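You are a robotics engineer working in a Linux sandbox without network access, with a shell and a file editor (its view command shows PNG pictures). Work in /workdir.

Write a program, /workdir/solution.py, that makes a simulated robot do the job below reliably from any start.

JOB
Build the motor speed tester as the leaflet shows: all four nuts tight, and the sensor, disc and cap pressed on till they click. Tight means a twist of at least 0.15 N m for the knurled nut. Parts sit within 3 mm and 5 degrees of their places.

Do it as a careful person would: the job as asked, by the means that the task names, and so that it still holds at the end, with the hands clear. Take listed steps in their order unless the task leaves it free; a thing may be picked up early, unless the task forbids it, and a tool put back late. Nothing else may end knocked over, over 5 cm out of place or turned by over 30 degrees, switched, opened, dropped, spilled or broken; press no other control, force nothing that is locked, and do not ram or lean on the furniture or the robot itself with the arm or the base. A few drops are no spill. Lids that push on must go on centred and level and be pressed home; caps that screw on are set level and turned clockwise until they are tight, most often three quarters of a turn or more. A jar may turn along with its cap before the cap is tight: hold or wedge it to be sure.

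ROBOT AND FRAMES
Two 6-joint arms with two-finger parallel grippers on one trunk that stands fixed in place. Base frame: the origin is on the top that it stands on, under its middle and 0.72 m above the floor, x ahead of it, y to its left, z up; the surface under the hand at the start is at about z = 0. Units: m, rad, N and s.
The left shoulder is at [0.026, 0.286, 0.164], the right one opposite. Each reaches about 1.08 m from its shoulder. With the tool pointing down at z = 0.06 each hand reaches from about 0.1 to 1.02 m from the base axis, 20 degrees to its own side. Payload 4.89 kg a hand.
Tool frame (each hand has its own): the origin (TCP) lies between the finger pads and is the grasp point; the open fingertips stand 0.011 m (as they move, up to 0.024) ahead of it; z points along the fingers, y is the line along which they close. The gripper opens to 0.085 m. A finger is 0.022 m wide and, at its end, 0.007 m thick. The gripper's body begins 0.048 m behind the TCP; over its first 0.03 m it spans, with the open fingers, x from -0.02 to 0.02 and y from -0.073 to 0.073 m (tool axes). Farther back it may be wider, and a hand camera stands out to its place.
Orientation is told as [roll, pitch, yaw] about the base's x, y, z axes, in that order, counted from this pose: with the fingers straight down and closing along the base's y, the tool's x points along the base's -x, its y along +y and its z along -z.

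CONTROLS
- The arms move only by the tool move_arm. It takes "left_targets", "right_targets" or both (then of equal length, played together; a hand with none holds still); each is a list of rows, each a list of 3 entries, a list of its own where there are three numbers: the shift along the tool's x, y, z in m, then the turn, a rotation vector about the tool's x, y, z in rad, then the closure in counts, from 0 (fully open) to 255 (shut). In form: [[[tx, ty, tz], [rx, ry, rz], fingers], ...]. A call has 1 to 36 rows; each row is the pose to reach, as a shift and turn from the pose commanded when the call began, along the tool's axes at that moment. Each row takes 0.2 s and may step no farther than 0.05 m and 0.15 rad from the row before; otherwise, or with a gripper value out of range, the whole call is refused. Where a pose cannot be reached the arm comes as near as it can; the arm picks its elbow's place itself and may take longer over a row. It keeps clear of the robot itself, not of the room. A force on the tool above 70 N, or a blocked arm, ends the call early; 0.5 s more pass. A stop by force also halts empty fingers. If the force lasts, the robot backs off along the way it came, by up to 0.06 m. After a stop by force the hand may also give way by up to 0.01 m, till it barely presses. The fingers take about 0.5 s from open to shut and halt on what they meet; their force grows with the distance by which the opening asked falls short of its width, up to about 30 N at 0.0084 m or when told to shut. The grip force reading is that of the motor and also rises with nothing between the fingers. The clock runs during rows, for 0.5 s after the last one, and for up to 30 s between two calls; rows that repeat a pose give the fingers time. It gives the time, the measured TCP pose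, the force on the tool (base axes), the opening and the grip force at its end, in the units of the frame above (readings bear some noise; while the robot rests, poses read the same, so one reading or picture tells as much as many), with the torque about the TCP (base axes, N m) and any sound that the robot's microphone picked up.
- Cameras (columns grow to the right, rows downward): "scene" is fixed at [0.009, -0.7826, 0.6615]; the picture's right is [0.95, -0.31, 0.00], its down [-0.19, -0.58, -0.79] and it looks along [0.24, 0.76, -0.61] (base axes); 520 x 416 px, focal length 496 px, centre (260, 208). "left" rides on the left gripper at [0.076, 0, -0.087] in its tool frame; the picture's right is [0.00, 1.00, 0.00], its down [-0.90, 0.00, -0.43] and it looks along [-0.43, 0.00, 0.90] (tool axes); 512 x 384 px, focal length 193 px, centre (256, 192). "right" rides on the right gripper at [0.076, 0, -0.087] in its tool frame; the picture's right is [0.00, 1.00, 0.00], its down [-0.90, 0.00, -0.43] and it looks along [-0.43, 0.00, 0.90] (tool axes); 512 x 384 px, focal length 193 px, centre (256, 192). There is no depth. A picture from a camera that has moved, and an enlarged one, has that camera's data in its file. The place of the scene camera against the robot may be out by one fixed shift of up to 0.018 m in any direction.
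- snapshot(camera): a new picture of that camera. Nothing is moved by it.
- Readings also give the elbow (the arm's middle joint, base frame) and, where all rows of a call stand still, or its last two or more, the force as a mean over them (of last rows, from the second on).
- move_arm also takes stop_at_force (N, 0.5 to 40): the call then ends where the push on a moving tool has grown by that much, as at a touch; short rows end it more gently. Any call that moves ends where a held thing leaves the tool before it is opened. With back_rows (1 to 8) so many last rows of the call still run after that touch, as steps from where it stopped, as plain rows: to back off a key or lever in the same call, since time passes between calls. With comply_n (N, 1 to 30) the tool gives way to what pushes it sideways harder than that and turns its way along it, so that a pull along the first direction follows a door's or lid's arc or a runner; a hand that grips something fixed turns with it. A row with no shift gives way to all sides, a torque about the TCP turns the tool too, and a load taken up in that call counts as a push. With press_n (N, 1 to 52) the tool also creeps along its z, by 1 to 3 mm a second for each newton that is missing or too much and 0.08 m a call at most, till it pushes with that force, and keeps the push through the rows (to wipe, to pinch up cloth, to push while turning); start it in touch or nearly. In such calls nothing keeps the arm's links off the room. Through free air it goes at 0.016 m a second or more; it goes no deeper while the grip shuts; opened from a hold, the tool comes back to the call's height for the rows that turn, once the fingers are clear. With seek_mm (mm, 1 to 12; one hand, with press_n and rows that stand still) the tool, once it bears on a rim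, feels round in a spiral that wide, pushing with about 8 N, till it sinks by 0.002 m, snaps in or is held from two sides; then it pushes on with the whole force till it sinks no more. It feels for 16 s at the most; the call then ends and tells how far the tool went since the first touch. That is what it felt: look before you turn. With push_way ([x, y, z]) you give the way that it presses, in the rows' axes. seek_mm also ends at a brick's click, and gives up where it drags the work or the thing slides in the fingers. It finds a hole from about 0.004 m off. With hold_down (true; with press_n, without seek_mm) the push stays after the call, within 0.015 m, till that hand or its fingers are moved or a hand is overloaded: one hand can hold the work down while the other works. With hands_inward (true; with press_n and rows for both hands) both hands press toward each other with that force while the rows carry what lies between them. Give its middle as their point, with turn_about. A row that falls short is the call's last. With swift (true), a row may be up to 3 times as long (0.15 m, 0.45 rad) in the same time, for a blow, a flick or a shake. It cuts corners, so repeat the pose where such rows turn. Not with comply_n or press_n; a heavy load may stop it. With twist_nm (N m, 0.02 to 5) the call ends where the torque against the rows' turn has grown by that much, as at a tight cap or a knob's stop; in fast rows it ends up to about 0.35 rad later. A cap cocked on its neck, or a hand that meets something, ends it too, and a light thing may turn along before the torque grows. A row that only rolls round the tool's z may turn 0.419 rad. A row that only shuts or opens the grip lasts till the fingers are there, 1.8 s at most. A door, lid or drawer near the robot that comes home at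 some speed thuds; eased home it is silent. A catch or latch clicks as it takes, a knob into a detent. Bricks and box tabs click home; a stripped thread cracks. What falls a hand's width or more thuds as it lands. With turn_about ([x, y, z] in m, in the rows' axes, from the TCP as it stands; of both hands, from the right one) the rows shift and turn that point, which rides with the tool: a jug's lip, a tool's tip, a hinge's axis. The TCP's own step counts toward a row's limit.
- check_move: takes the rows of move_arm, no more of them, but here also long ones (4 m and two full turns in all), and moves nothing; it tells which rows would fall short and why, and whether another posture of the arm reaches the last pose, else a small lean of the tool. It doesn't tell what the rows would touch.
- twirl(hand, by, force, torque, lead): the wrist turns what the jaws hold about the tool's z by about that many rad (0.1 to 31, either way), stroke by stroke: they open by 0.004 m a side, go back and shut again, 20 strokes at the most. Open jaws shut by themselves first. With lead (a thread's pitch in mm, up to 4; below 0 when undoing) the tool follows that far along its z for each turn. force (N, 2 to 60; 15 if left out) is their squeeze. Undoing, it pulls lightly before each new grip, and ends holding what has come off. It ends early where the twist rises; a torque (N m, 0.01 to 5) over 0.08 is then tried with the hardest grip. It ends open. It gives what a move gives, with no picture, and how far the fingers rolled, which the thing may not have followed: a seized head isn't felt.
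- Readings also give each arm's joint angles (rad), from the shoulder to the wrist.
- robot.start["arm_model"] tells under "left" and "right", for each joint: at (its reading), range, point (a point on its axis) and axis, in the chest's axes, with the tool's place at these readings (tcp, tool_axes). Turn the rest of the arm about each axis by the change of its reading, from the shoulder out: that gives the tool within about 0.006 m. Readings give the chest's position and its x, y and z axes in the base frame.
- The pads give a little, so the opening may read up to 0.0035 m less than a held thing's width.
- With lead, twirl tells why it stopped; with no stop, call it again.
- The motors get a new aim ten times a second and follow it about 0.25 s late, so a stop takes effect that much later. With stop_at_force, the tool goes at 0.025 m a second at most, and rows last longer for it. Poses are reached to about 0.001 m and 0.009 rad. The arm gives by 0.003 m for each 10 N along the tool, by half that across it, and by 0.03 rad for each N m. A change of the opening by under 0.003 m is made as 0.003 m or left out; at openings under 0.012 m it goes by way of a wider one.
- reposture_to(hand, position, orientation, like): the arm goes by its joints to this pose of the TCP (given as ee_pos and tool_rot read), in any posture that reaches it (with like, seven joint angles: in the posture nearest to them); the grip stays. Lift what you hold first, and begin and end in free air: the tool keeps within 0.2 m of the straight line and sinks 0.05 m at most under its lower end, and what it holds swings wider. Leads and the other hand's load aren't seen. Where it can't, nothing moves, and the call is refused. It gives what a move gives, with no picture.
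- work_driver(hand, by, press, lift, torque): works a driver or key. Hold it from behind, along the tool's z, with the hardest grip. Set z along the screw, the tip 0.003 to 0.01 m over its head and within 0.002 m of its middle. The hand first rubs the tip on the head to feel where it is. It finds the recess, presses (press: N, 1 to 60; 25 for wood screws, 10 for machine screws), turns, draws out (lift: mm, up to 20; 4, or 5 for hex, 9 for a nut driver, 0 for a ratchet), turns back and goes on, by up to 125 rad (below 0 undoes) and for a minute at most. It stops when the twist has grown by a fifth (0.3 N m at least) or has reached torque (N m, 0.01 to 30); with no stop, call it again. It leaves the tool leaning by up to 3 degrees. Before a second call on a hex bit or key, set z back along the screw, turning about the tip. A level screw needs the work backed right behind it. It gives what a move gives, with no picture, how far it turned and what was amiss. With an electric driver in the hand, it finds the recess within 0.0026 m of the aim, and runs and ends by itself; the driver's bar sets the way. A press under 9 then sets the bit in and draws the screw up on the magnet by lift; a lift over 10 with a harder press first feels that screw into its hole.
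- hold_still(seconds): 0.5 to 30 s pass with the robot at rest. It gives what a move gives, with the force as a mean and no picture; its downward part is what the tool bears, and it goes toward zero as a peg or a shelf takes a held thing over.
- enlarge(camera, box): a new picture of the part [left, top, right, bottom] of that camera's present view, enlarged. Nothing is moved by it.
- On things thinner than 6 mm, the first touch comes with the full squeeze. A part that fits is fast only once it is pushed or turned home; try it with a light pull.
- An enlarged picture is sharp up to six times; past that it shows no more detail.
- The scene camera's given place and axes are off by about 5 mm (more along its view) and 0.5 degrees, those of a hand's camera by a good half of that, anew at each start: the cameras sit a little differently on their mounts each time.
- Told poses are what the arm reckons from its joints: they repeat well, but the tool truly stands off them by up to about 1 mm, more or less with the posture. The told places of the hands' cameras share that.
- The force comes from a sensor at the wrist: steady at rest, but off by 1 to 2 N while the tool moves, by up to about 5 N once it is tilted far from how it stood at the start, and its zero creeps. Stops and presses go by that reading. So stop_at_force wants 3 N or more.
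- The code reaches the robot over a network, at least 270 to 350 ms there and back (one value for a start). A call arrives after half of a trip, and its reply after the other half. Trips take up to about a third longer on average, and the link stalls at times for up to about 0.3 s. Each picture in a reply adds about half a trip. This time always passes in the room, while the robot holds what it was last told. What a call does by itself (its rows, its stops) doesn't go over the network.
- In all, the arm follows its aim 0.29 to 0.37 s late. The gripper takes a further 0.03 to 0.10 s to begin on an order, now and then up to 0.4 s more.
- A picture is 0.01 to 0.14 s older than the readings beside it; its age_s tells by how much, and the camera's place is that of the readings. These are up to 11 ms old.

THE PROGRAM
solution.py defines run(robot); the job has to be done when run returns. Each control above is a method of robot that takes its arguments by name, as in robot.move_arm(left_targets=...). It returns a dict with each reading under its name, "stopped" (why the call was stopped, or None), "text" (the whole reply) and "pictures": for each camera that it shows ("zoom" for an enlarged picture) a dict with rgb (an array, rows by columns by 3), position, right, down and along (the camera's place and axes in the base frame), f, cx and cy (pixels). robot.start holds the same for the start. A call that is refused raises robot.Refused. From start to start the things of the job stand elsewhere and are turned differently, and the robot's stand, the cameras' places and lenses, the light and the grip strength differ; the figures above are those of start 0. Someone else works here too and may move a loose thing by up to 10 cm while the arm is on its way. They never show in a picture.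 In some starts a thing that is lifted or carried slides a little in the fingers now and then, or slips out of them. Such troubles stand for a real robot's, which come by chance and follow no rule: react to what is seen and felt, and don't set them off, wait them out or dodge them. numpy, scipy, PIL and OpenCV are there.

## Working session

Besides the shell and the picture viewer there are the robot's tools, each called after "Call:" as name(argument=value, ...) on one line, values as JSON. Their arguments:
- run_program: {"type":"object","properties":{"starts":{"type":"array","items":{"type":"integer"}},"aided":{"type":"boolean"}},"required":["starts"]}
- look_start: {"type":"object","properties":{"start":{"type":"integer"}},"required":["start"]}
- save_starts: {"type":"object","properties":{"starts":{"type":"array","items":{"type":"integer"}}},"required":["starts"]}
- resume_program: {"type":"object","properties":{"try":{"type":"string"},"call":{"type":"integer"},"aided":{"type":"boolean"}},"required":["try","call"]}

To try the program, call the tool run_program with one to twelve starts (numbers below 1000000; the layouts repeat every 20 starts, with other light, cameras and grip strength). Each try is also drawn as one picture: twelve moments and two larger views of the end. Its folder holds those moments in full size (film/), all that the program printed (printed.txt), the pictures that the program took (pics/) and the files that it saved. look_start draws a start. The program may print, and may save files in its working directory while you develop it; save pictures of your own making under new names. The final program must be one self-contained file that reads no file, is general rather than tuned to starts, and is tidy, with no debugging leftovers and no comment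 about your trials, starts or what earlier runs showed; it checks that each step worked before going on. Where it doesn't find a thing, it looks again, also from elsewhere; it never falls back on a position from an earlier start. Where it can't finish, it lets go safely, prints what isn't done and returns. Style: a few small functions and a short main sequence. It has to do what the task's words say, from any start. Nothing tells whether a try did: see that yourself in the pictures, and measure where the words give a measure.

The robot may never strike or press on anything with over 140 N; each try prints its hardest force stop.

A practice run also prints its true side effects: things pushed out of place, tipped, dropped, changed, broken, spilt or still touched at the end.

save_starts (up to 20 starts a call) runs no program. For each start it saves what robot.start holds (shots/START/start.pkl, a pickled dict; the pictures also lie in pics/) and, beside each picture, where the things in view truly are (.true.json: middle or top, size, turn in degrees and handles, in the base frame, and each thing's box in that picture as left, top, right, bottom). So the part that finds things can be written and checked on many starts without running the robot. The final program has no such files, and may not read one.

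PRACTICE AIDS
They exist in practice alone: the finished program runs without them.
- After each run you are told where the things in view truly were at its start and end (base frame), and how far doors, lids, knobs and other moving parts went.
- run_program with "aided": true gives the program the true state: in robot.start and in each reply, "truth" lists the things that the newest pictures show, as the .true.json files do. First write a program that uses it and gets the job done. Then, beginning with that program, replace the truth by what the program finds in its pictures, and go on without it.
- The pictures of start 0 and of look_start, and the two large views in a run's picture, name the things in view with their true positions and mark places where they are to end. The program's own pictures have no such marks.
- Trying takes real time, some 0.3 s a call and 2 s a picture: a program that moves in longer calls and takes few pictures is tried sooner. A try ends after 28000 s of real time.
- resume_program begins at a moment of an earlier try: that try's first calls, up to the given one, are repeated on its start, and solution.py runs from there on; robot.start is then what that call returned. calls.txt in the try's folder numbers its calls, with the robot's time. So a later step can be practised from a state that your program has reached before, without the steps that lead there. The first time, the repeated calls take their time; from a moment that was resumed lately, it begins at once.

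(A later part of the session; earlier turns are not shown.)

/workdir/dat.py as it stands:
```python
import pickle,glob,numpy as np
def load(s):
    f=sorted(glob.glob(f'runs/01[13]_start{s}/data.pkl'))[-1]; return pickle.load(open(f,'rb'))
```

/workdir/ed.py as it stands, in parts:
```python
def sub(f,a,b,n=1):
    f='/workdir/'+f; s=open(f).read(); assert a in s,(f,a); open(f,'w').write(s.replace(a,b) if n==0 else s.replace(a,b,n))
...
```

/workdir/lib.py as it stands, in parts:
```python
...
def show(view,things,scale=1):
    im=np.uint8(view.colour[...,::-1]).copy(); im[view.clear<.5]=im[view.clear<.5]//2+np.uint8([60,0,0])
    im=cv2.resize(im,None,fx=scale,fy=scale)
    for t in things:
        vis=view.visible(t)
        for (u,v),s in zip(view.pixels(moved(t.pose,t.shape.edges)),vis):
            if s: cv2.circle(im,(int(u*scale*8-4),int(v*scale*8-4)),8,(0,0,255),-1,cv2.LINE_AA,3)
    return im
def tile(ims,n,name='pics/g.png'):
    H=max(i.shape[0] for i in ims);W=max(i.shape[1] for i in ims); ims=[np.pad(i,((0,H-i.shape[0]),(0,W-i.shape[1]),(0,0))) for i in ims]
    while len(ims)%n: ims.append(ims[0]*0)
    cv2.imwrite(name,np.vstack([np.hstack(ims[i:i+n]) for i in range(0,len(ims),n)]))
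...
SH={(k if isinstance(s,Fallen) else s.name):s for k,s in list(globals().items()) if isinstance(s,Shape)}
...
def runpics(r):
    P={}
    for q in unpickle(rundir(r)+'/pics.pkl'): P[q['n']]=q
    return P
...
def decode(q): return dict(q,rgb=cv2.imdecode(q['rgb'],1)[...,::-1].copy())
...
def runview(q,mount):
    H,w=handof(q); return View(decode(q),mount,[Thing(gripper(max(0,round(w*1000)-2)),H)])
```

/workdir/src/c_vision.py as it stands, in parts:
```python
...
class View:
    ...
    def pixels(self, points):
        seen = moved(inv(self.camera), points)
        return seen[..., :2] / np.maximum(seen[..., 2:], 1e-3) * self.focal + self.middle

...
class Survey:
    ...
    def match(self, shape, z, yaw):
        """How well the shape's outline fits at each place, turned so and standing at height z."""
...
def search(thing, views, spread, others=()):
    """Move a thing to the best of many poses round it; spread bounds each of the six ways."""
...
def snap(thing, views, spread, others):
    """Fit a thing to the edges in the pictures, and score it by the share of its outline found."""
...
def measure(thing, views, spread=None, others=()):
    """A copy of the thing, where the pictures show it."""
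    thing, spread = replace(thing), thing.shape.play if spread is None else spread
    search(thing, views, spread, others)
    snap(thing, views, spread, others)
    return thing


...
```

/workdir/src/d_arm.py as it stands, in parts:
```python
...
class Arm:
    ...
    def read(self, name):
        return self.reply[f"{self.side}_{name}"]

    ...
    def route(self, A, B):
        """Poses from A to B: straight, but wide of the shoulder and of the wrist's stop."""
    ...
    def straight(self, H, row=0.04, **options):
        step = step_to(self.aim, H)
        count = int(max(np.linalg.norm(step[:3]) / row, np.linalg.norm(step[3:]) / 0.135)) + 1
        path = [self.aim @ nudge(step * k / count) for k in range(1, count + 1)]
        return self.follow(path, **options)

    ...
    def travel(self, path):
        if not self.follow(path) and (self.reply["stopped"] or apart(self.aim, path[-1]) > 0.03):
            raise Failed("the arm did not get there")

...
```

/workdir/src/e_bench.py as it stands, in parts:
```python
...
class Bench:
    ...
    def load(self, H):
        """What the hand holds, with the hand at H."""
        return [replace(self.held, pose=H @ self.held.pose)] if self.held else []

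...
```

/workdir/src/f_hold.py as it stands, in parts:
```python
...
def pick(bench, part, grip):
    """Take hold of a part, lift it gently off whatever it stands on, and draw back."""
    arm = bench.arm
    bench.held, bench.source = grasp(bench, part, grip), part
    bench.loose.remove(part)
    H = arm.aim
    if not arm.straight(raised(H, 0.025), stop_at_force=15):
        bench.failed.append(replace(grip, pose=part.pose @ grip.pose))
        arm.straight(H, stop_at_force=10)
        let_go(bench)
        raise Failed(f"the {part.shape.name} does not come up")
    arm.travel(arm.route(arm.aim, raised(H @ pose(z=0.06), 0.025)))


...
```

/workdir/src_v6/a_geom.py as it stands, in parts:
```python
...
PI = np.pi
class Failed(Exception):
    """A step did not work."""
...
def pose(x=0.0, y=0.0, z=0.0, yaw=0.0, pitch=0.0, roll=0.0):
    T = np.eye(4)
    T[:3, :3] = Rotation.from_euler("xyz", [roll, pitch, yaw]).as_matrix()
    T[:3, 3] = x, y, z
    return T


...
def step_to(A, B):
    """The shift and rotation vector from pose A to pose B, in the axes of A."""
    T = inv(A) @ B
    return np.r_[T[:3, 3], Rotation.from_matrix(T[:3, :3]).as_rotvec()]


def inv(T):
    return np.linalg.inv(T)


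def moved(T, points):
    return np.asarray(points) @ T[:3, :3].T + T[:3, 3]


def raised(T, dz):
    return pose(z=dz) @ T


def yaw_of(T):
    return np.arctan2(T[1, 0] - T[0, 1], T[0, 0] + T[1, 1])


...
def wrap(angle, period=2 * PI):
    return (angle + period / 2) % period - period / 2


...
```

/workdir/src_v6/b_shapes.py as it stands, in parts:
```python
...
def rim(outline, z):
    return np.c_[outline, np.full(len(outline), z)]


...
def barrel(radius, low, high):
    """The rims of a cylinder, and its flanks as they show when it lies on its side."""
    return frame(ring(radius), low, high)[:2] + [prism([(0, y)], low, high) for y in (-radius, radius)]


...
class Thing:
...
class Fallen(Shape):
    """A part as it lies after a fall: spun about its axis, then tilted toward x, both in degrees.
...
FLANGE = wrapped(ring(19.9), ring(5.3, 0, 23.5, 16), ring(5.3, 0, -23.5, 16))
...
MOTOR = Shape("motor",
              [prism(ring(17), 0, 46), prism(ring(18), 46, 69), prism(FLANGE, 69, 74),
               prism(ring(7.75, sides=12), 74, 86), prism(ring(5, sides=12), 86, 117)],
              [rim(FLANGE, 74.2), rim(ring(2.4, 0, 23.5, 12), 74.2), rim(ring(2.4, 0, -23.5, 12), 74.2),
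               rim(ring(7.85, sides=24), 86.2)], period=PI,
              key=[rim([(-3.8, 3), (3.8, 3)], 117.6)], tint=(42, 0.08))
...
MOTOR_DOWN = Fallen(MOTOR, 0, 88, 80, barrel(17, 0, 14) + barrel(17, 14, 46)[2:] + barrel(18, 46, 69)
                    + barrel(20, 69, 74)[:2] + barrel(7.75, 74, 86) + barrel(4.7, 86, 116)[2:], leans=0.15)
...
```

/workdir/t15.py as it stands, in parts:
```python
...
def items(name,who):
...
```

```bash
cd /workdir && python3 - <<'E'
from ed import *
sub('src/f_hold.py','''    arm.travel(arm.route(arm.aim, raised(H @ pose(z=0.06), 0.025)))
''','''    if not arm.straight(raised(H @ pose(z=0.06), 0.025)):
        raise Failed(f"the {part.shape.name} did not come along")
''')
E
cat t51.py; cat > t62.py <<'E'
# dataset of recognise calls -> rec.pkl
from lib import *
import re
NM={'post':'square post','nut':'knurled nut','sensor':'speed sensor','cap':'shaft cap','motor':'test motor','disc':'striped disc','top plate':'top plate'}
D=[]
for f in sorted(glob.glob('runs/02[6-9]_start*/log.txt')+glob.glob('runs/03*_start*/log.txt')):
    run=f[5:-8]; L=open(f).read().split('\n'); P=runpics(run); cur=[]; mount=None; tester=[]
    for l in L:
        if m:=re.search(r'CAL <.*?> (\[.*\])',l): mount=np.array(eval(m[1]))/1000
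        if m:=re.match(r'\[(\d+)\] enlarge.*picture/look>',l): cur.append(int(m[1]))
        if m:=re.match(r'## RECOG (\d+) ([a-z ]+) (\[.*?\]) (.*)',l):
            if cur and P[cur[0]]['truth']:
                place=np.array(eval(m[3]))/1000
                T=[t for t in P[cur[-1]]['truth']+P[cur[0]]['truth'] if t['name']==NM[m[2]] and np.linalg.norm(t['centre'][:2]-place)<.075]
                T=[t for i,t in enumerate(T) if not any(u['centre']==t['centre'] for u in T[:i])]
                D.append(dict(run=run,shape=m[2],place=place,pics=[P[n] for n in cur],mount=mount,T=T,res=m[4]))
            cur=[]
pickle.dump(D,open('rec.pkl','wb'))
import collections
print(len(D),collections.Counter((d['shape'],len(d['pics']),tuple(sorted(round(t['tilt']/10)*10 for t in d['T'] if t['centre'][2]<.1))) for d in D))
print(D[0]['T'])
E
python3 t62.py
```

```text
# offline: hypotheses on the patch views of run 024 in which the dropped part is in sight
from lib import *
import re,ast
def cases(run='024'):
    for d in sorted(glob.glob(f'runs/{run}_start*')):
        r=d[5:]; tr=None; seen=set()
        for l in open(d+'/log.txt'):
            if l.startswith('## LANDED'): tr=ast.literal_eval(l[l.index('['):l.index(' changes')])
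            if l.startswith('## PUT') or l.startswith('## DROPPED'): tr=None
            if l.startswith('## RECOG') and tr:
                _,_,n,name=l.split()[:4]; xy=np.array(ast.literal_eval(l[l.index('['):l.index(']')+1]))/1000
                for c,t in tr:
                    if np.hypot(*(xy-c[:2]))<.05 and (t or name not in('post','nut')) and (r,name,tuple(c)) not in seen:
                        seen.add((r,name,tuple(c))); yield r,int(n),name,xy,c,t
KN={v:k for k,v in SH.items()}
if __name__=='__main__':
  C={}; ims=[]
  for r,n,name,xy,c,t in cases():
    if name not in sys.argv[1:]: continue
    if r not in C: C={r:(runpics(r),runfits(r)[-1]['mount'])}
    v=runview(C[r][0][n],C[r][1]); shape=SH[name]; t0=time.time()
    near=Survey([v],xy[1],xy[0],(.07,.07))
    fits=likeliest(near.guesses(shape,[0,.012]),[v],[])
    print(r[-3:],n,name,c,t,[(KN[f.shape],round(float(f.score),2),round(np.degrees(yaw_of(f.pose))),round(f.pose[2,3]*1000),round(np.degrees(tilt_of(f.pose)))) for f in fits[:3]],round(time.time()-t0,1))
    if fits:
        u,w=v.pixels(moved(fits[0].pose,fits[0].shape.edges)).mean(0).astype(int); h=100 if name in('post','motor') else 50
        im=np.pad(show(v,fits[:1],2),((200,200),(200,200),(0,0)))[2*w+200-2*h:2*w+200+2*h,2*u+200-2*h:2*u+200+2*h]; ims.append(cv2.resize(im,(250,250)))
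  tile(ims,6)
805 Counter({('nut', 1, ()): 135, ('post', 1, ()): 101, ('motor', 1, ()): 70, ('top plate', 1, ()): 59, ('nut', 3, ()): 57, ('disc', 1, ()): 44, ('sensor', 1, ()): 42, ('nut', 3, (90,)): 27, ('post', 3, (0,)): 25, ('nut', 3, (180,)): 24, ('disc', 1, (180,)): 22, ('motor', 3, (90,)): 18, ('nut', 3, (0,)): 17, ('post', 1, (0,)): 12, ('post', 3, ()): 12, ('post', 3, (0, 0, 0)): 10, ('cap', 1, ()): 10, ('post', 3, (90,)): 9, ('top plate', 1, (40,)): 9, ('sensor', 3, (0,)): 9, ('post', 3, (0, 0)): 7, ('post', 1, (0, 0, 0)): 7, ('top plate', 1, (90,)): 7, ('post', 1, (0, 0)): 7, ('motor', 1, (90,)): 7, ('post', 3, (0, 90)): 5, ('nut', 5, ()): 5, ('nut', 3, (0, 0)): 5, ('nut', 1, (0,)): 5, ('motor', 3, ()): 5, ('top plate', 3, (0,)): 4, ('cap', 3, (90,)): 3, ('post', 3, (100,)): 2, ('sensor', 3, (180,)): 2, ('sensor', 9, ()): 2, ('sensor', 5, ()): 2, ('sensor', 1, (0,)): 2, ('sensor', 7, ()): 2, ('nut', 1, (180,)): 2, ('post', 3, (80,)): 1, ('post', 3, (0, 180)): 1, ('post', 1, (0, 0, 180)): 1, ('post', 5, (0,)): 1, ('disc', 3, (0,)): 1, ('nut', 3, (0, 0, 0)): 1, ('post', 5, (0, 0)): 1, ('nut', 1, (90,)): 1, ('motor', 3, (0,)): 1, ('top plate', 3, (10,)): 1, ('nut', 5, (180,)): 1, ('sensor', 3, (40,)): 1})
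[]
```

```bash
cd /workdir && cat > t63.py <<'E'
# crops of the close views for a shape, with what the run concluded
from lib import *
D=pickle.load(open('rec.pkl','rb')); name=sys.argv[1]; tilts=eval(sys.argv[2]); ims=[]; seen=set()
for i,d in enumerate(D):
    T=[t for t in d['T'] if t['centre'][2]<.1]
    if d['shape']==name and len(d['pics'])==3 and len(T)==1 and round(T[0]['tilt']/10)*10 in tilts:
        key=(d['run'],tuple(T[0]['centre']))
        if key in seen: continue
        seen.add(key); v=runview(d['pics'][1],d['mount']); im=np.uint8(v.colour[...,::-1]).copy()
        im=cv2.resize(decode(d['pics'][1])['rgb'][...,::-1],(220,165),interpolation=cv2.INTER_AREA); cv2.putText(im,f"{i} {d['run'][-3:]} t{T[0]['tilt']:.0f}",(2,14),0,.45,(255,255,255)); ims.append(im)
        print(i,T[0]['centre'],T[0]['tilt'],T[0]['yaw'],d['res'][:150])
tile(ims,7)
E
python3 t63.py nut "(0,50,90,180)" | cut -c1-190
```

```text
233 [0.255, 0.656, 0.007] 0 -27.0 <nut [254.6, 655.5, 0.0] yaw0.0 tilt0.0 s0.98> [('UP', 0.98), ('UP', 0.98), ('UP', 0.77)]
236 [0.215, 0.766, 0.007] 0 110.0 <nut [214.5, 765.5, 0.0] yaw0.0 tilt0.0 s0.85> [('UP', 0.85), ('UP', 0.85), ('UP', 0.71)]
316 [0.321, 0.704, 0.007] 0 136.0 <nut [321.0, 702.9, 0.0] yaw0.0 tilt0.0 s1.00> [('UP', 1.0), ('UP', 1.0), ('UP', 0.75)]
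320 [0.369, 0.838, 0.007] 0 -90.0 <nut [368.6, 836.6, 0.0] yaw0.0 tilt0.0 s0.95> [('UP', 0.95), ('UP', 0.94), ('UP', 0.79)]
431 [0.248, -0.266, 0.007] 180 -163.0 None [('UP', 0.9), ('UP', 0.85), ('NUT_LEANING', 0.67)]
434 [0.476, 0.192, 0.007] 0 65.0 <nut [476.8, 193.2, 0.0] yaw0.0 tilt0.0 s0.86> [('UP', 0.96), ('UP', 0.94), ('NUT_LEANING', 0.9)]
474 [0.17, 0.515, 0.007] 0 180.0 <nut [170.7, 515.1, 0.0] yaw0.0 tilt0.0 s1.00> [('UP', 1.0), ('UP', 1.0), ('UP', 0.83)]
476 [0.259, 0.641, 0.007] 0 -151.0 <nut [259.9, 640.9, 0.0] yaw0.0 tilt0.0 s1.00> [('UP', 1.0), ('UP', 1.0), ('UP', 0.96)]
488 [0.443, 0.712, 0.007] 0 50.0 <nut [443.5, 712.1, 0.0] yaw0.0 tilt0.0 s1.00> [('UP', 1.0), ('UP', 1.0), ('UP', 0.98)]
489 [0.434, 0.766, 0.007] 0 56.0 <nut [434.3, 766.4, 0.0] yaw0.0 tilt0.0 s0.93> [('UP', 0.93), ('UP', 0.92), ('UP', 0.9)]
529 [0.288, 0.621, 0.007] 0 -146.0 <nut [286.8, 622.2, 0.0] yaw0.0 tilt0.0 s0.98> [('UP', 1.0), ('UP', 1.0), ('UP', 0.98)]
574 [0.26, -0.088, 0.011] 90 157.0 None [('NUT_LEANING', 0.6), ('UP', 0.56), ('NUT_DOWN', 0.56)]
583 [0.398, 0.177, 0.007] 0 7.0 <nut [396.9, 177.0, 0.0] yaw0.0 tilt0.0 s0.97> [('UP', 0.97), ('UP', 0.96), ('UP', 0.94)]
589 [0.409, 0.173, 0.007] 180 70.0 <NUT_OVER [407.3, 172.4, 0.0] yaw0.0 tilt0.0 s0.60> [('UP', 0.85), ('UP', 0.83), ('NUT_OVER', 0.6)]
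590 [0.362, 0.126, 0.011] 90 60.0 None [('NUT_LEANING', 0.6), ('NUT_DOWN', 0.6), ('NUT_LEANING', 0.57)]
613 [0.358, 0.073, 0.007] 180 55.0 None [('UP', 0.85), ('UP', 0.85), ('NUT_LEANING', 0.6)]
670 [0.314, 0.12, 0.011] 90 -91.0 None [('NUT_LEANING', 0.6), ('NUT_LEANING', 0.56), ('NUT_LEANING', 0.56)]
711 [0.257, 0.635, 0.007] 0 65.0 <nut [256.9, 636.1, 0.0] yaw0.0 tilt0.0 s1.00> [('UP', 1.0), ('UP', 1.0), ('UP', 1.0)]
712 [0.568, 0.807, 0.007] 0 62.0 <nut [567.7, 807.1, 0.0] yaw0.0 tilt0.0 s1.00> [('UP', 1.0), ('UP', 1.0), ('UP', 0.98)]
717 [0.214, 0.817, 0.007] 180 106.0 None [('UP', 0.94), ('UP', 0.88), ('NUT_LEANING', 0.65)]
733 [0.15, 0.814, 0.011] 90 -150.0 <NUT_LEANING [153.3, 812.2, 0.0] yaw152.0 tilt0.0 s0.64> [('NUT_LEANING', 0.67), ('NUT_LEANING', 0.64), ('UP', 0.62)]
734 [0.149, 0.811, 0.007] 0 -106.0 <nut [148.8, 811.3, 0.0] yaw0.0 tilt0.0 s0.95> [('UP', 1.0), ('UP', 0.95), ('UP', 0.94)]
756 [0.156, -0.123, 0.007] 0 -9.0 <nut [155.2, -122.5, 0.0] yaw0.0 tilt0.0 s0.94> [('UP', 0.94), ('UP', 0.93), ('UP', 0.92)]
757 [0.264, 0.014, 0.007] 180 -140.0 None [('UP', 0.85), ('UP', 0.83), ('NUT_LEANING', 0.73)]
770 [0.303, 0.724, 0.007] 0 153.0 <nut [303.1, 723.0, 0.0] yaw0.0 tilt0.0 s1.00> [('UP', 1.0), ('UP', 1.0), ('UP', 1.0)]
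```

View /workdir/pics/g.png

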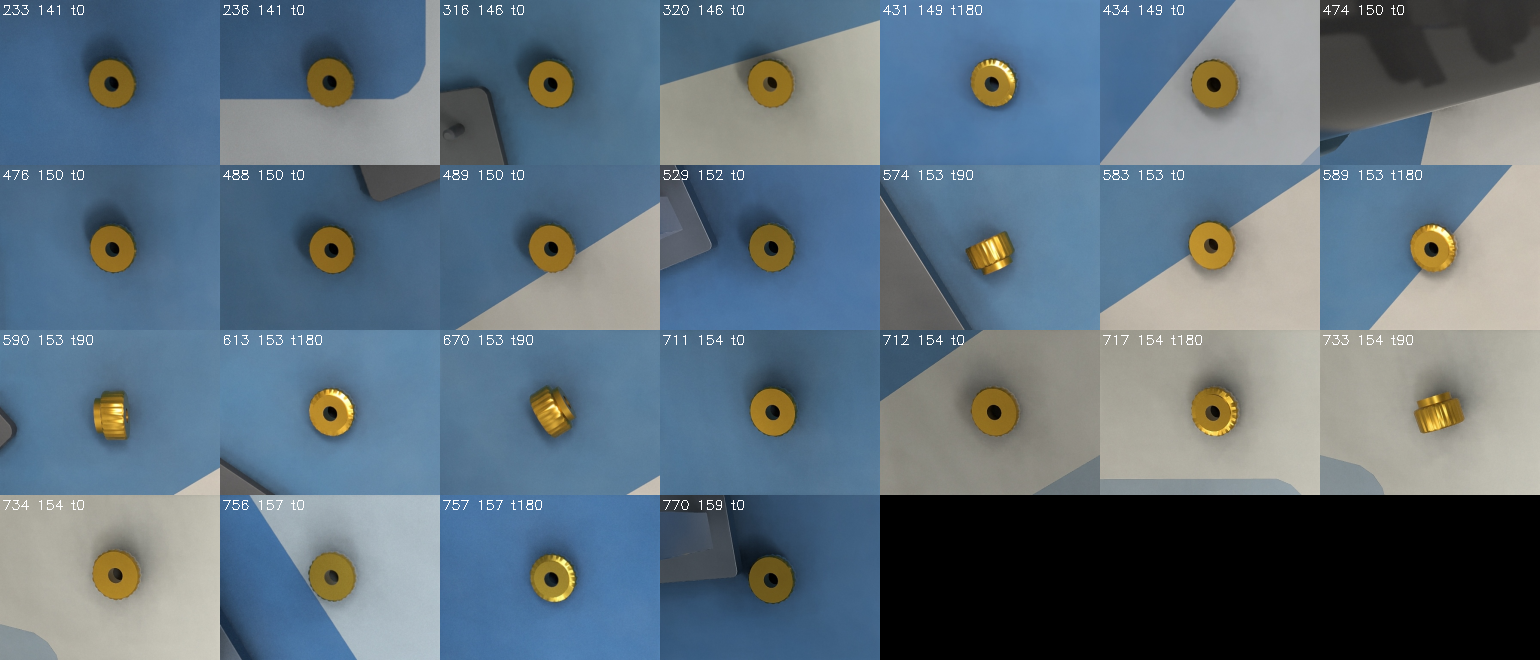

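```bash
cd /workdir && cat > t64.py <<'E'
from lib import *
KN={v:k for k,v in SH.items()}
D=pickle.load(open('rec.pkl','rb')); ims=[]
def crop(v,f,h=60,S=4):
    u,w=v.pixels(moved(f.pose,f.shape.edges)).mean(0).astype(int)
    im=np.pad(show(v,[f],1),((300,300),(300,300),(0,0)))[w+300-h:w+300+h,u+300-h:u+300+h]; im=cv2.resize(im,(260,260),interpolation=cv2.INTER_CUBIC); cv2.putText(im,f"{KN[f.shape]} {f.score:.2f}",(2,14),0,.5,(255,255,255)); return im
if __name__=='__main__':
  for i in eval(sys.argv[1]):
    d=D[i]; vs=[runview(q,d['mount']) for q in d['pics']]; t=[t for t in d['T'] if t['centre'][2]<.1][0]; out=[]
    for k in sys.argv[2].split(','):
        s=SH[k]; c=np.array(t['centre']); mid=(s.skin.max(0)+s.skin.min(0))/2
        fs=[measure(Thing(s,pose(*c[:2],0,y)@pose(-mid[0],-mid[1])),vs[1:3],np.maximum(s.play,[0,0,.006,0,0,0])) for y in (np.arange(0,6.28,.5) if s.period else [0])] if s is not MOTOR_DOWN else [measure(Thing(s,pose(*c[:2],0,np.radians(t['yaw'])+y)@pose(-mid[0],-mid[1])),vs[1:3],np.maximum(s.play,[0,0,.006,0,0,0])) for y in np.arange(0,6.28,.2)]
        f=max(fs,key=lambda f:f.score); out.append((k,round(float(f.score),2),round(np.degrees(yaw_of(f.pose))),round(f.pose[2,3]*1000,1)))
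        if k==sys.argv[2].split(',')[0]: ims+=[crop(v,f,int(sys.argv[3])) for v in vs[1:3]]
    print(i,t['tilt'],t['yaw'],out)
  tile(ims,6)
E
python3 t64.py "574,590,670,733" NUT_DOWN,NUT_LEANING,nut 80; cp pics/g.png pics/h.png;  python3 t64.py "431,589,613,717,757,233,583,756" NUT_OVER,nut 80
```

```text
574 90 157.0 [('NUT_DOWN', 0.87, -113, np.float64(-0.6)), ('NUT_LEANING', 0.6, 31, np.float64(-2.7)), ('nut', 0.55, 0, np.float64(-1.9))]
590 90 60.0 [('NUT_DOWN', 0.85, 150, np.float64(-0.5)), ('NUT_LEANING', 0.58, -38, np.float64(-2.5)), ('nut', 0.43, 0, np.float64(-6.4))]
670 90 -91.0 [('NUT_DOWN', 0.82, -1, np.float64(-1.5)), ('NUT_LEANING', 0.56, 90, np.float64(-4.3)), ('nut', 0.54, 0, np.float64(-3.5))]
733 90 -150.0 [('NUT_DOWN', 0.9, 120, np.float64(-2.4)), ('NUT_LEANING', 0.64, 164, np.float64(-1.7)), ('nut', 0.47, 0, np.float64(-1.6))]
431 180 -163.0 [('NUT_OVER', 0.71, 0, np.float64(0.4)), ('nut', 0.54, 0, np.float64(-1.5))]
589 180 70.0 [('NUT_OVER', 0.71, 0, np.float64(-0.1)), ('nut', 0.59, 0, np.float64(-1.7))]
613 180 55.0 [('NUT_OVER', 0.65, 0, np.float64(0.3)), ('nut', 0.51, 0, np.float64(-1.8))]
717 180 106.0 [('NUT_OVER', 0.9, 0, np.float64(1.3)), ('nut', 0.58, 0, np.float64(0.0))]
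757 180 -140.0 [('NUT_OVER', 0.74, 0, np.float64(-0.7)), ('nut', 0.58, 0, np.float64(-1.8))]
233 0 -27.0 [('NUT_OVER', 0.64, 0, np.float64(0.5)), ('nut', 0.99, 0, np.float64(0.4))]
583 0 7.0 [('NUT_OVER', 0.88, 0, np.float64(-0.2)), ('nut', 0.99, 0, np.float64(0.1))]
756 0 -9.0 [('NUT_OVER', 0.9, 0, np.float64(0.6)), ('nut', 0.91, 0, np.float64(0.4))]
```

View /workdir/pics/h.png

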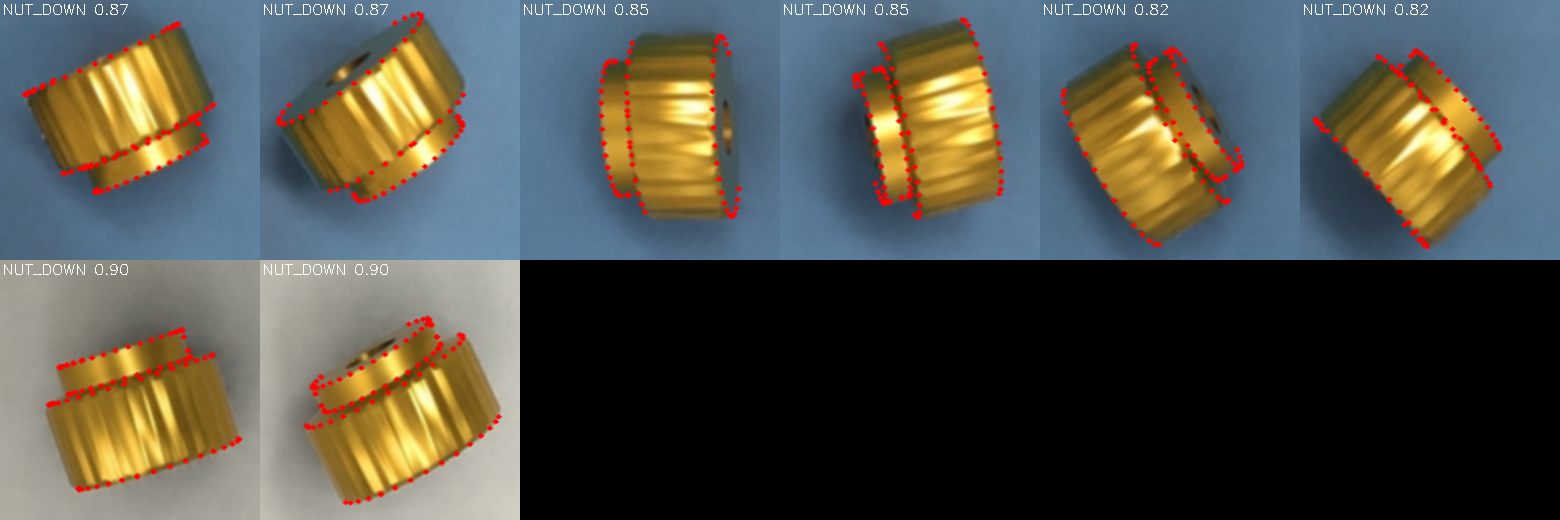

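```bash
cd /workdir && python3 t63.py motor "(0,80,90,100,180)" | cut -c1-190; python3 - <<'E'
from lib import *
D=pickle.load(open('rec.pkl','rb'))
for i,d in enumerate(D):
    if d['shape'] in('motor','nut','cap','sensor') and len(d['pics'])==1 and [t for t in d['T'] if t['centre'][2]<.1]: print(i,d['run'][-3:],d['shape'],d['place'],[(t['centre'],t['tilt']) for t in d['T']],d['res'][:80])
E
```

```text
272 [0.365, 0.405, 0.02] 88 -8.0 <MOTOR_DOWN [370.6, 425.7, 0.0] yaw76.0 tilt0.0 s0.64> [('MOTOR_DOWN', 0.71), ('MOTOR_DOWN', 0.64), ('MOTOR_DOWN', 0.53)]
365 [0.234, 0.698, 0.02] 88 79.0 None [('MOTOR_DOWN', 0.68), ('MOTOR_DOWN', 0.64), ('MOTOR_DOWN', 0.58)]
495 [0.197, 0.522, 0.02] 88 -159.0 <MOTOR_DOWN [204.3, 502.6, 0.0] yaw-71.9 tilt0.0 s0.66> [('MOTOR_DOWN', 0.73), ('MOTOR_DOWN', 0.69), ('MOTOR_DOWN', 0.66)]
508 [0.128, 0.817, 0.02] 88 -86.0 None [('MOTOR_DOWN', 0.6), ('MOTOR_DOWN', 0.55), ('MOTOR_DOWN', 0.55)]
514 [0.128, 0.818, 0.02] 88 -83.0 None [('MOTOR_DOWN', 0.67), ('MOTOR_DOWN', 0.56), ('MOTOR_DOWN', 0.53)]
738 [0.205, 0.601, 0.02] 88 -117.0 <MOTOR_DOWN [224.7, 592.8, -0.6] yaw-30.4 tilt7.1 s0.65> [('MOTOR_DOWN', 0.65), ('MOTOR_DOWN', 0.64), ('MOTOR_DOWN', 0.64)]
741 [0.272, 0.684, 0.02] 88 63.0 <MOTOR_DOWN [254.4, 696.8, -0.4] yaw149.8 tilt4.1 s0.61> [('MOTOR_DOWN', 0.73), ('MOTOR_DOWN', 0.61), ('MOTOR_DOWN', 0.61)]
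742 [0.254, 0.695, 0.059] 0 -28.0 <motor [254.4, 695.8, 0.0] yaw-27.7 tilt0.0 s0.99> [('UP', 1.0), ('UP', 1.0), ('UP', 0.99)]
771 [0.411, 0.585, 0.02] 88 173.0 <MOTOR_DOWN [416.4, 563.8, 0.2] yaw-84.5 tilt11.6 s0.71> [('MOTOR_DOWN', 0.71), ('MOTOR_DOWN', 0.69), ('MOTOR_DOWN', 0.68)]
273 141 motor [0.35  0.393] [([0.365, 0.405, 0.02], 88)] None [('MOTOR_DOWN', 0.68), ('MOTOR_DOWN', 0.59)]
281 141 motor [0.334 0.463] [([0.365, 0.405, 0.02], 88)] None [('UP', 0.52)]
330 146 nut [0.299 0.567] [([0.312, 0.605, 0.124], 0), ([0.295, 0.591, 0.021], 0)] None [('UP', 0.0), ('UP', 0.0), ('UP', 0.0)]
339 146 nut [0.356 0.572] [([0.312, 0.605, 0.124], 0), ([0.295, 0.591, 0.021], 0)] None [('NUT_LEANING', 0.33), ('NUT_LEANING', 0.08), ('UP', 0.0)]
342 146 nut [0.299 0.567] [([0.312, 0.605, 0.124], 0), ([0.295, 0.591, 0.021], 0)] None [('NUT_DOWN', 0.49), ('NUT_DOWN', 0.11), ('UP', 0.0)]
349 146 nut [0.348 0.594] [([0.312, 0.605, 0.124], 0), ([0.295, 0.591, 0.021], 0)] None [('NUT_LEANING', 0.92), ('UP', 0.67), ('UP', 0.67)]
353 146 nut [0.299 0.567] [([0.312, 0.605, 0.124], 0), ([0.295, 0.591, 0.021], 0)] None [('UP', 0.0), ('UP', 0.0), ('NUT_LEANING', 0.0)]
392 146 sensor [0.156 0.31 ] [([0.114, 0.283, 0.01], 0)] None [('UP', 0.0)]
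398 146 sensor [0.156 0.31 ] [([0.114, 0.283, 0.01], 0)] None [('UP', 0.0), ('UP', 0.0), ('UP', 0.0)]
461 149 nut [ 0.242 -0.258] [([0.277, -0.301, 0.133], 12), ([0.248, -0.266, 0.007], 180)] None []
463 149 nut [ 0.264 -0.314] [([0.325, -0.308, 0.124], 12), ([0.277, -0.301, 0.133], 12), ([0.248, -0.266, 0.007], 180)] None [('NUT_DOWN', 0.54), ('NUT_DOWN', 0.53), ('NUT_DOWN', 0.52)]
496 150 motor [0.151 0.815] [([0.128, 0.817, 0.02], 88)] None [('MOTOR_DOWN', 0.67), ('MOTOR_DOWN', 0.52), ('UP', 0.24)]
512 150 motor [0.17  0.821] [([0.128, 0.817, 0.02], 88)] None [('MOTOR_DOWN', 0.44), ('MOTOR_DOWN', 0.44), ('UP', 0.26)]
618 153 nut [ 0.258 -0.086] [([0.26, -0.088, 0.011], 90)] None [('NUT_LEANING', 0.56), ('NUT_LEANING', 0.54), ('NUT_LEANING', 0.54)]
773 159 motor [0.474 0.547] [([0.411, 0.585, 0.02], 88)] None [('UP', 0.39), ('UP', 0.31)]
780 159 motor [0.474 0.547] [([0.411, 0.585, 0.02], 88)] None [('UP', 0.37), ('UP', 0.35)]
789 159 motor [0.472 0.547] [([0.411, 0.585, 0.02], 88)] None [('UP', 0.42), ('UP', 0.34), ('UP', 0.34)]
```

View /workdir/pics/g.png

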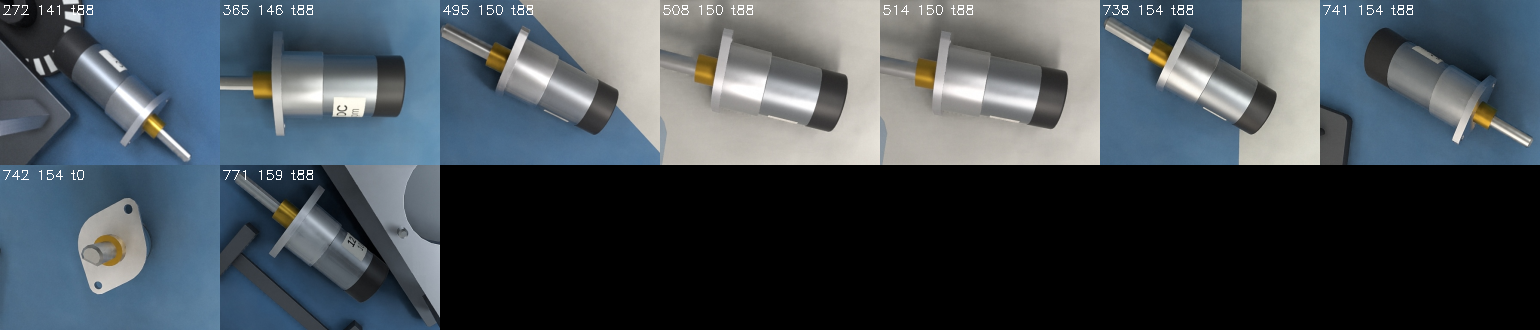

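```bash
cd /workdir && sed -i 's/for y in np.arange(0,6.28,.2)\]/for y in (1.57,-1.57)]/' t64.py && cat > t65.py <<'E'
from t64 import *
for i in 272,495,738,741,771,365,508:
    d=D[i]; vs=[runview(q,d['mount']) for q in d['pics']]; t=d['T'][0]; c=np.array(t['centre']); s=MOTOR_DOWN
    fs=[measure(Thing(s,pose(*c[:2],0,np.radians(t['yaw'])+y)@pose(.021)),vs[1:3],sp) for y in (1.57,-1.57) for sp in [(.004,.004,0,0,0,.08)]]
    f=max(fs,key=lambda f:f.score); g=measure(f,vs[1:3],np.maximum(s.play,[0,0,.006,0,0,0])); g1=measure(f,vs[:1])
    print(i,round(f.score,2),(inv(f.pose)@[*c,1])[:2]*1000,np.degrees(wrap(yaw_of(f.pose)-np.radians(t['yaw']),PI)).round(),'free',round(g.score,2),step_to(f.pose,g.pose).round(3),'patch',round(g1.score,2))
    if i in(495,738,741): ims+=[show(v,[f],1) for v in vs[1:3]]
tile(ims,3)
E
python3 t65.py
```

```text
272 0.54 [-20.8931   0.1388] 84.0 free 0.58 [ 0.    -0.001  0.001 -0.047 -0.008  0.002] patch 0.67
495 0.55 [-20.3493  -0.0989] 87.0 free 0.63 [ 0.     0.    -0.     0.02  -0.014 -0.   ] patch 0.68
738 0.6 [-21.0127  -0.3286] 86.0 free 0.66 [ 0.     0.002 -0.001  0.093 -0.009  0.002] patch 0.59
741 0.61 [-21.4422   0.7045] 87.0 free 0.62 [ 0.    -0.    -0.001 -0.005 -0.007  0.001] patch 0.6
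771 0.5 [-21.3521  -3.3481] -82.0 free 0.71 [ 0.    -0.001 -0.     0.085 -0.008  0.082] patch 0.69
365 0.34 [-20.6067  -0.3454] -84.0 free 0.39 [ 0.    -0.001 -0.001 -0.046 -0.011  0.073] patch 0.63
508 0.63 [-21.5      0.0364] 87.0 free 0.62 [ 0.     0.    -0.001  0.004 -0.012  0.001] patch 0.58
```

View /workdir/pics/g.png

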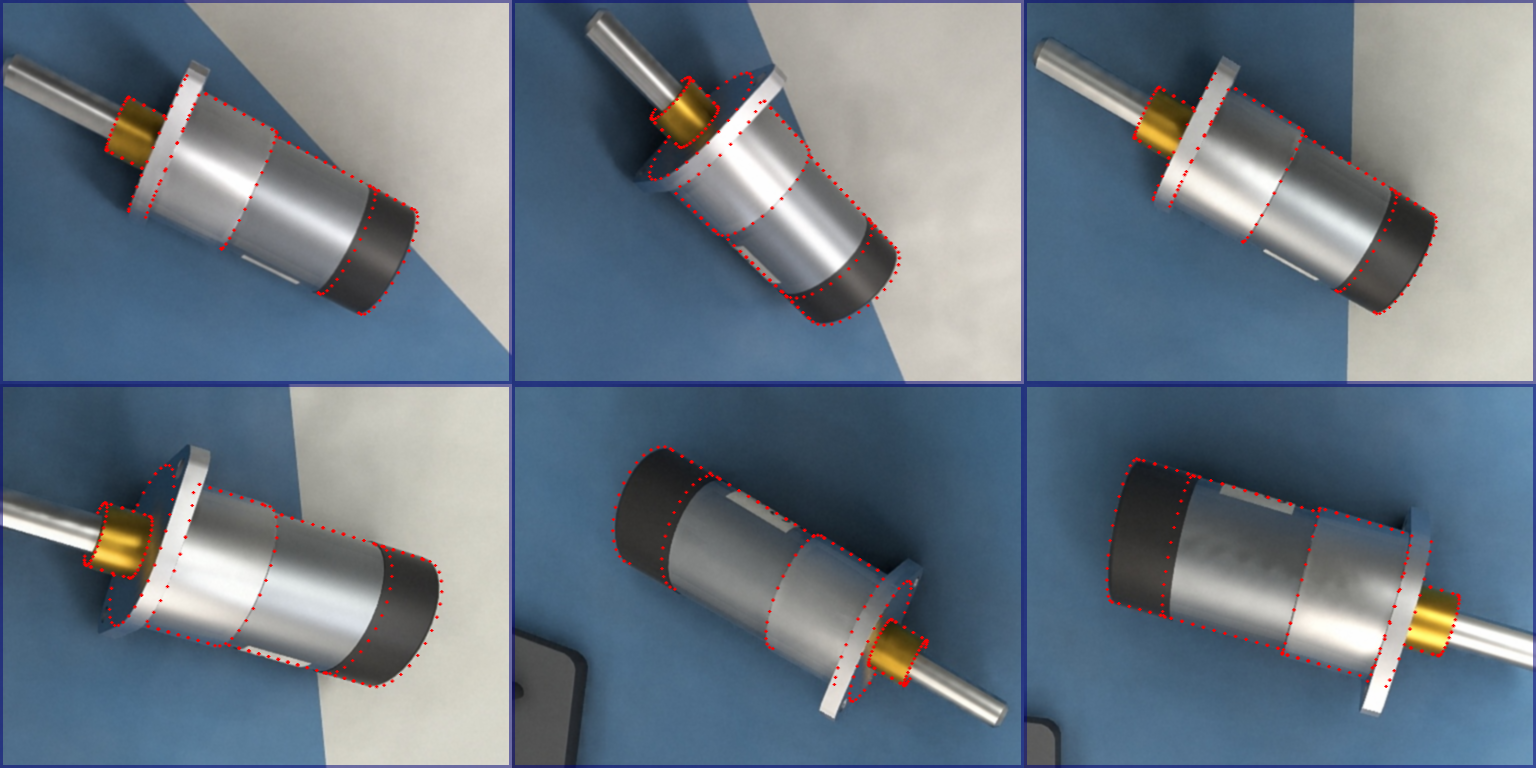

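```bash
cd /workdir && cat > t66.py <<'E'
from t64 import *
def mk(a=.5,b=15.5,c=46,f0=69,f1=74,u=86,r0=16.8,r1=17,r2=18,e=116.5,ears=1):
    F=[rim(FLANGE,f0),rim(FLANGE,f1)] if ears else barrel(20,f0,f1)[:2]
    return Fallen(MOTOR,0,88,80,barrel(r0,a,b)+barrel(r1,b,c)[2:]+barrel(r2,c,f0)+F+barrel(7.75,f1,u)+barrel(5,u,e)[1:],leans=.15)
C=[]
for i in 272,495,738,741,771,508:
    d=D[i]; vs=[runview(q,d['mount']) for q in d['pics']]; t=d['T'][0]; c=np.array(t['centre'])
    fs=[measure(Thing(MOTOR_DOWN,pose(*c[:2],0,np.radians(t['yaw'])+y)@pose(.021)),vs[1:3],(.004,.004,0,0,0,.12)) for y in (1.57,-1.57)]
    C.append((max(fs,key=lambda f:f.score),vs))
def ev(**k):
    s=mk(**k); out=[]
    for f,vs in C:
        g=Thing(s,f.pose); snap(g,vs[1:3],(.004,.004,.003,0,.03,.05),()); out.append(g.score)
    return np.array(out)
best={}; print(ev(),ev(ears=0))
for k,vals in dict(a=(0,.5,1,1.5),b=(14.5,15,15.5,16),c=(45.5,46,46.5),f0=(68.5,69,69.5),f1=(73.5,74,74.5),u=(85.5,86,86.5),r0=(16.75,17),r2=(17.75,18,18.3),e=(116,116.5,117,117.5)).items():
    r=[ev(**{**best,k:v}).mean() for v in vals]; best[k]=vals[int(np.argmax(r))]; print(k,np.round(r,3))
print(best,ev(**best))
E
python3 t66.py
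```

```text
[0.4904 0.5681 0.5899 0.5577 0.6966 0.5832] [0.5493 0.6208 0.6155 0.5826 0.6824 0.6568]
a [0.596 0.581 0.562 0.565]
b [0.572 0.577 0.596 0.604]
c [0.578 0.604 0.591]
f0 [0.561 0.604 0.57 ]
f1 [0.571 0.604 0.545]
u [0.567 0.604 0.545]
r0 [0.601 0.608]
r2 [0.637 0.608 0.629]
e [0.628 0.637 0.623 0.61 ]
{'a': 0, 'b': 16, 'c': 46, 'f0': 69, 'f1': 74, 'u': 86, 'r0': 17, 'r2': 17.75, 'e': 116.5} [0.536  0.6521 0.6541 0.6    0.7352 0.6461]
```

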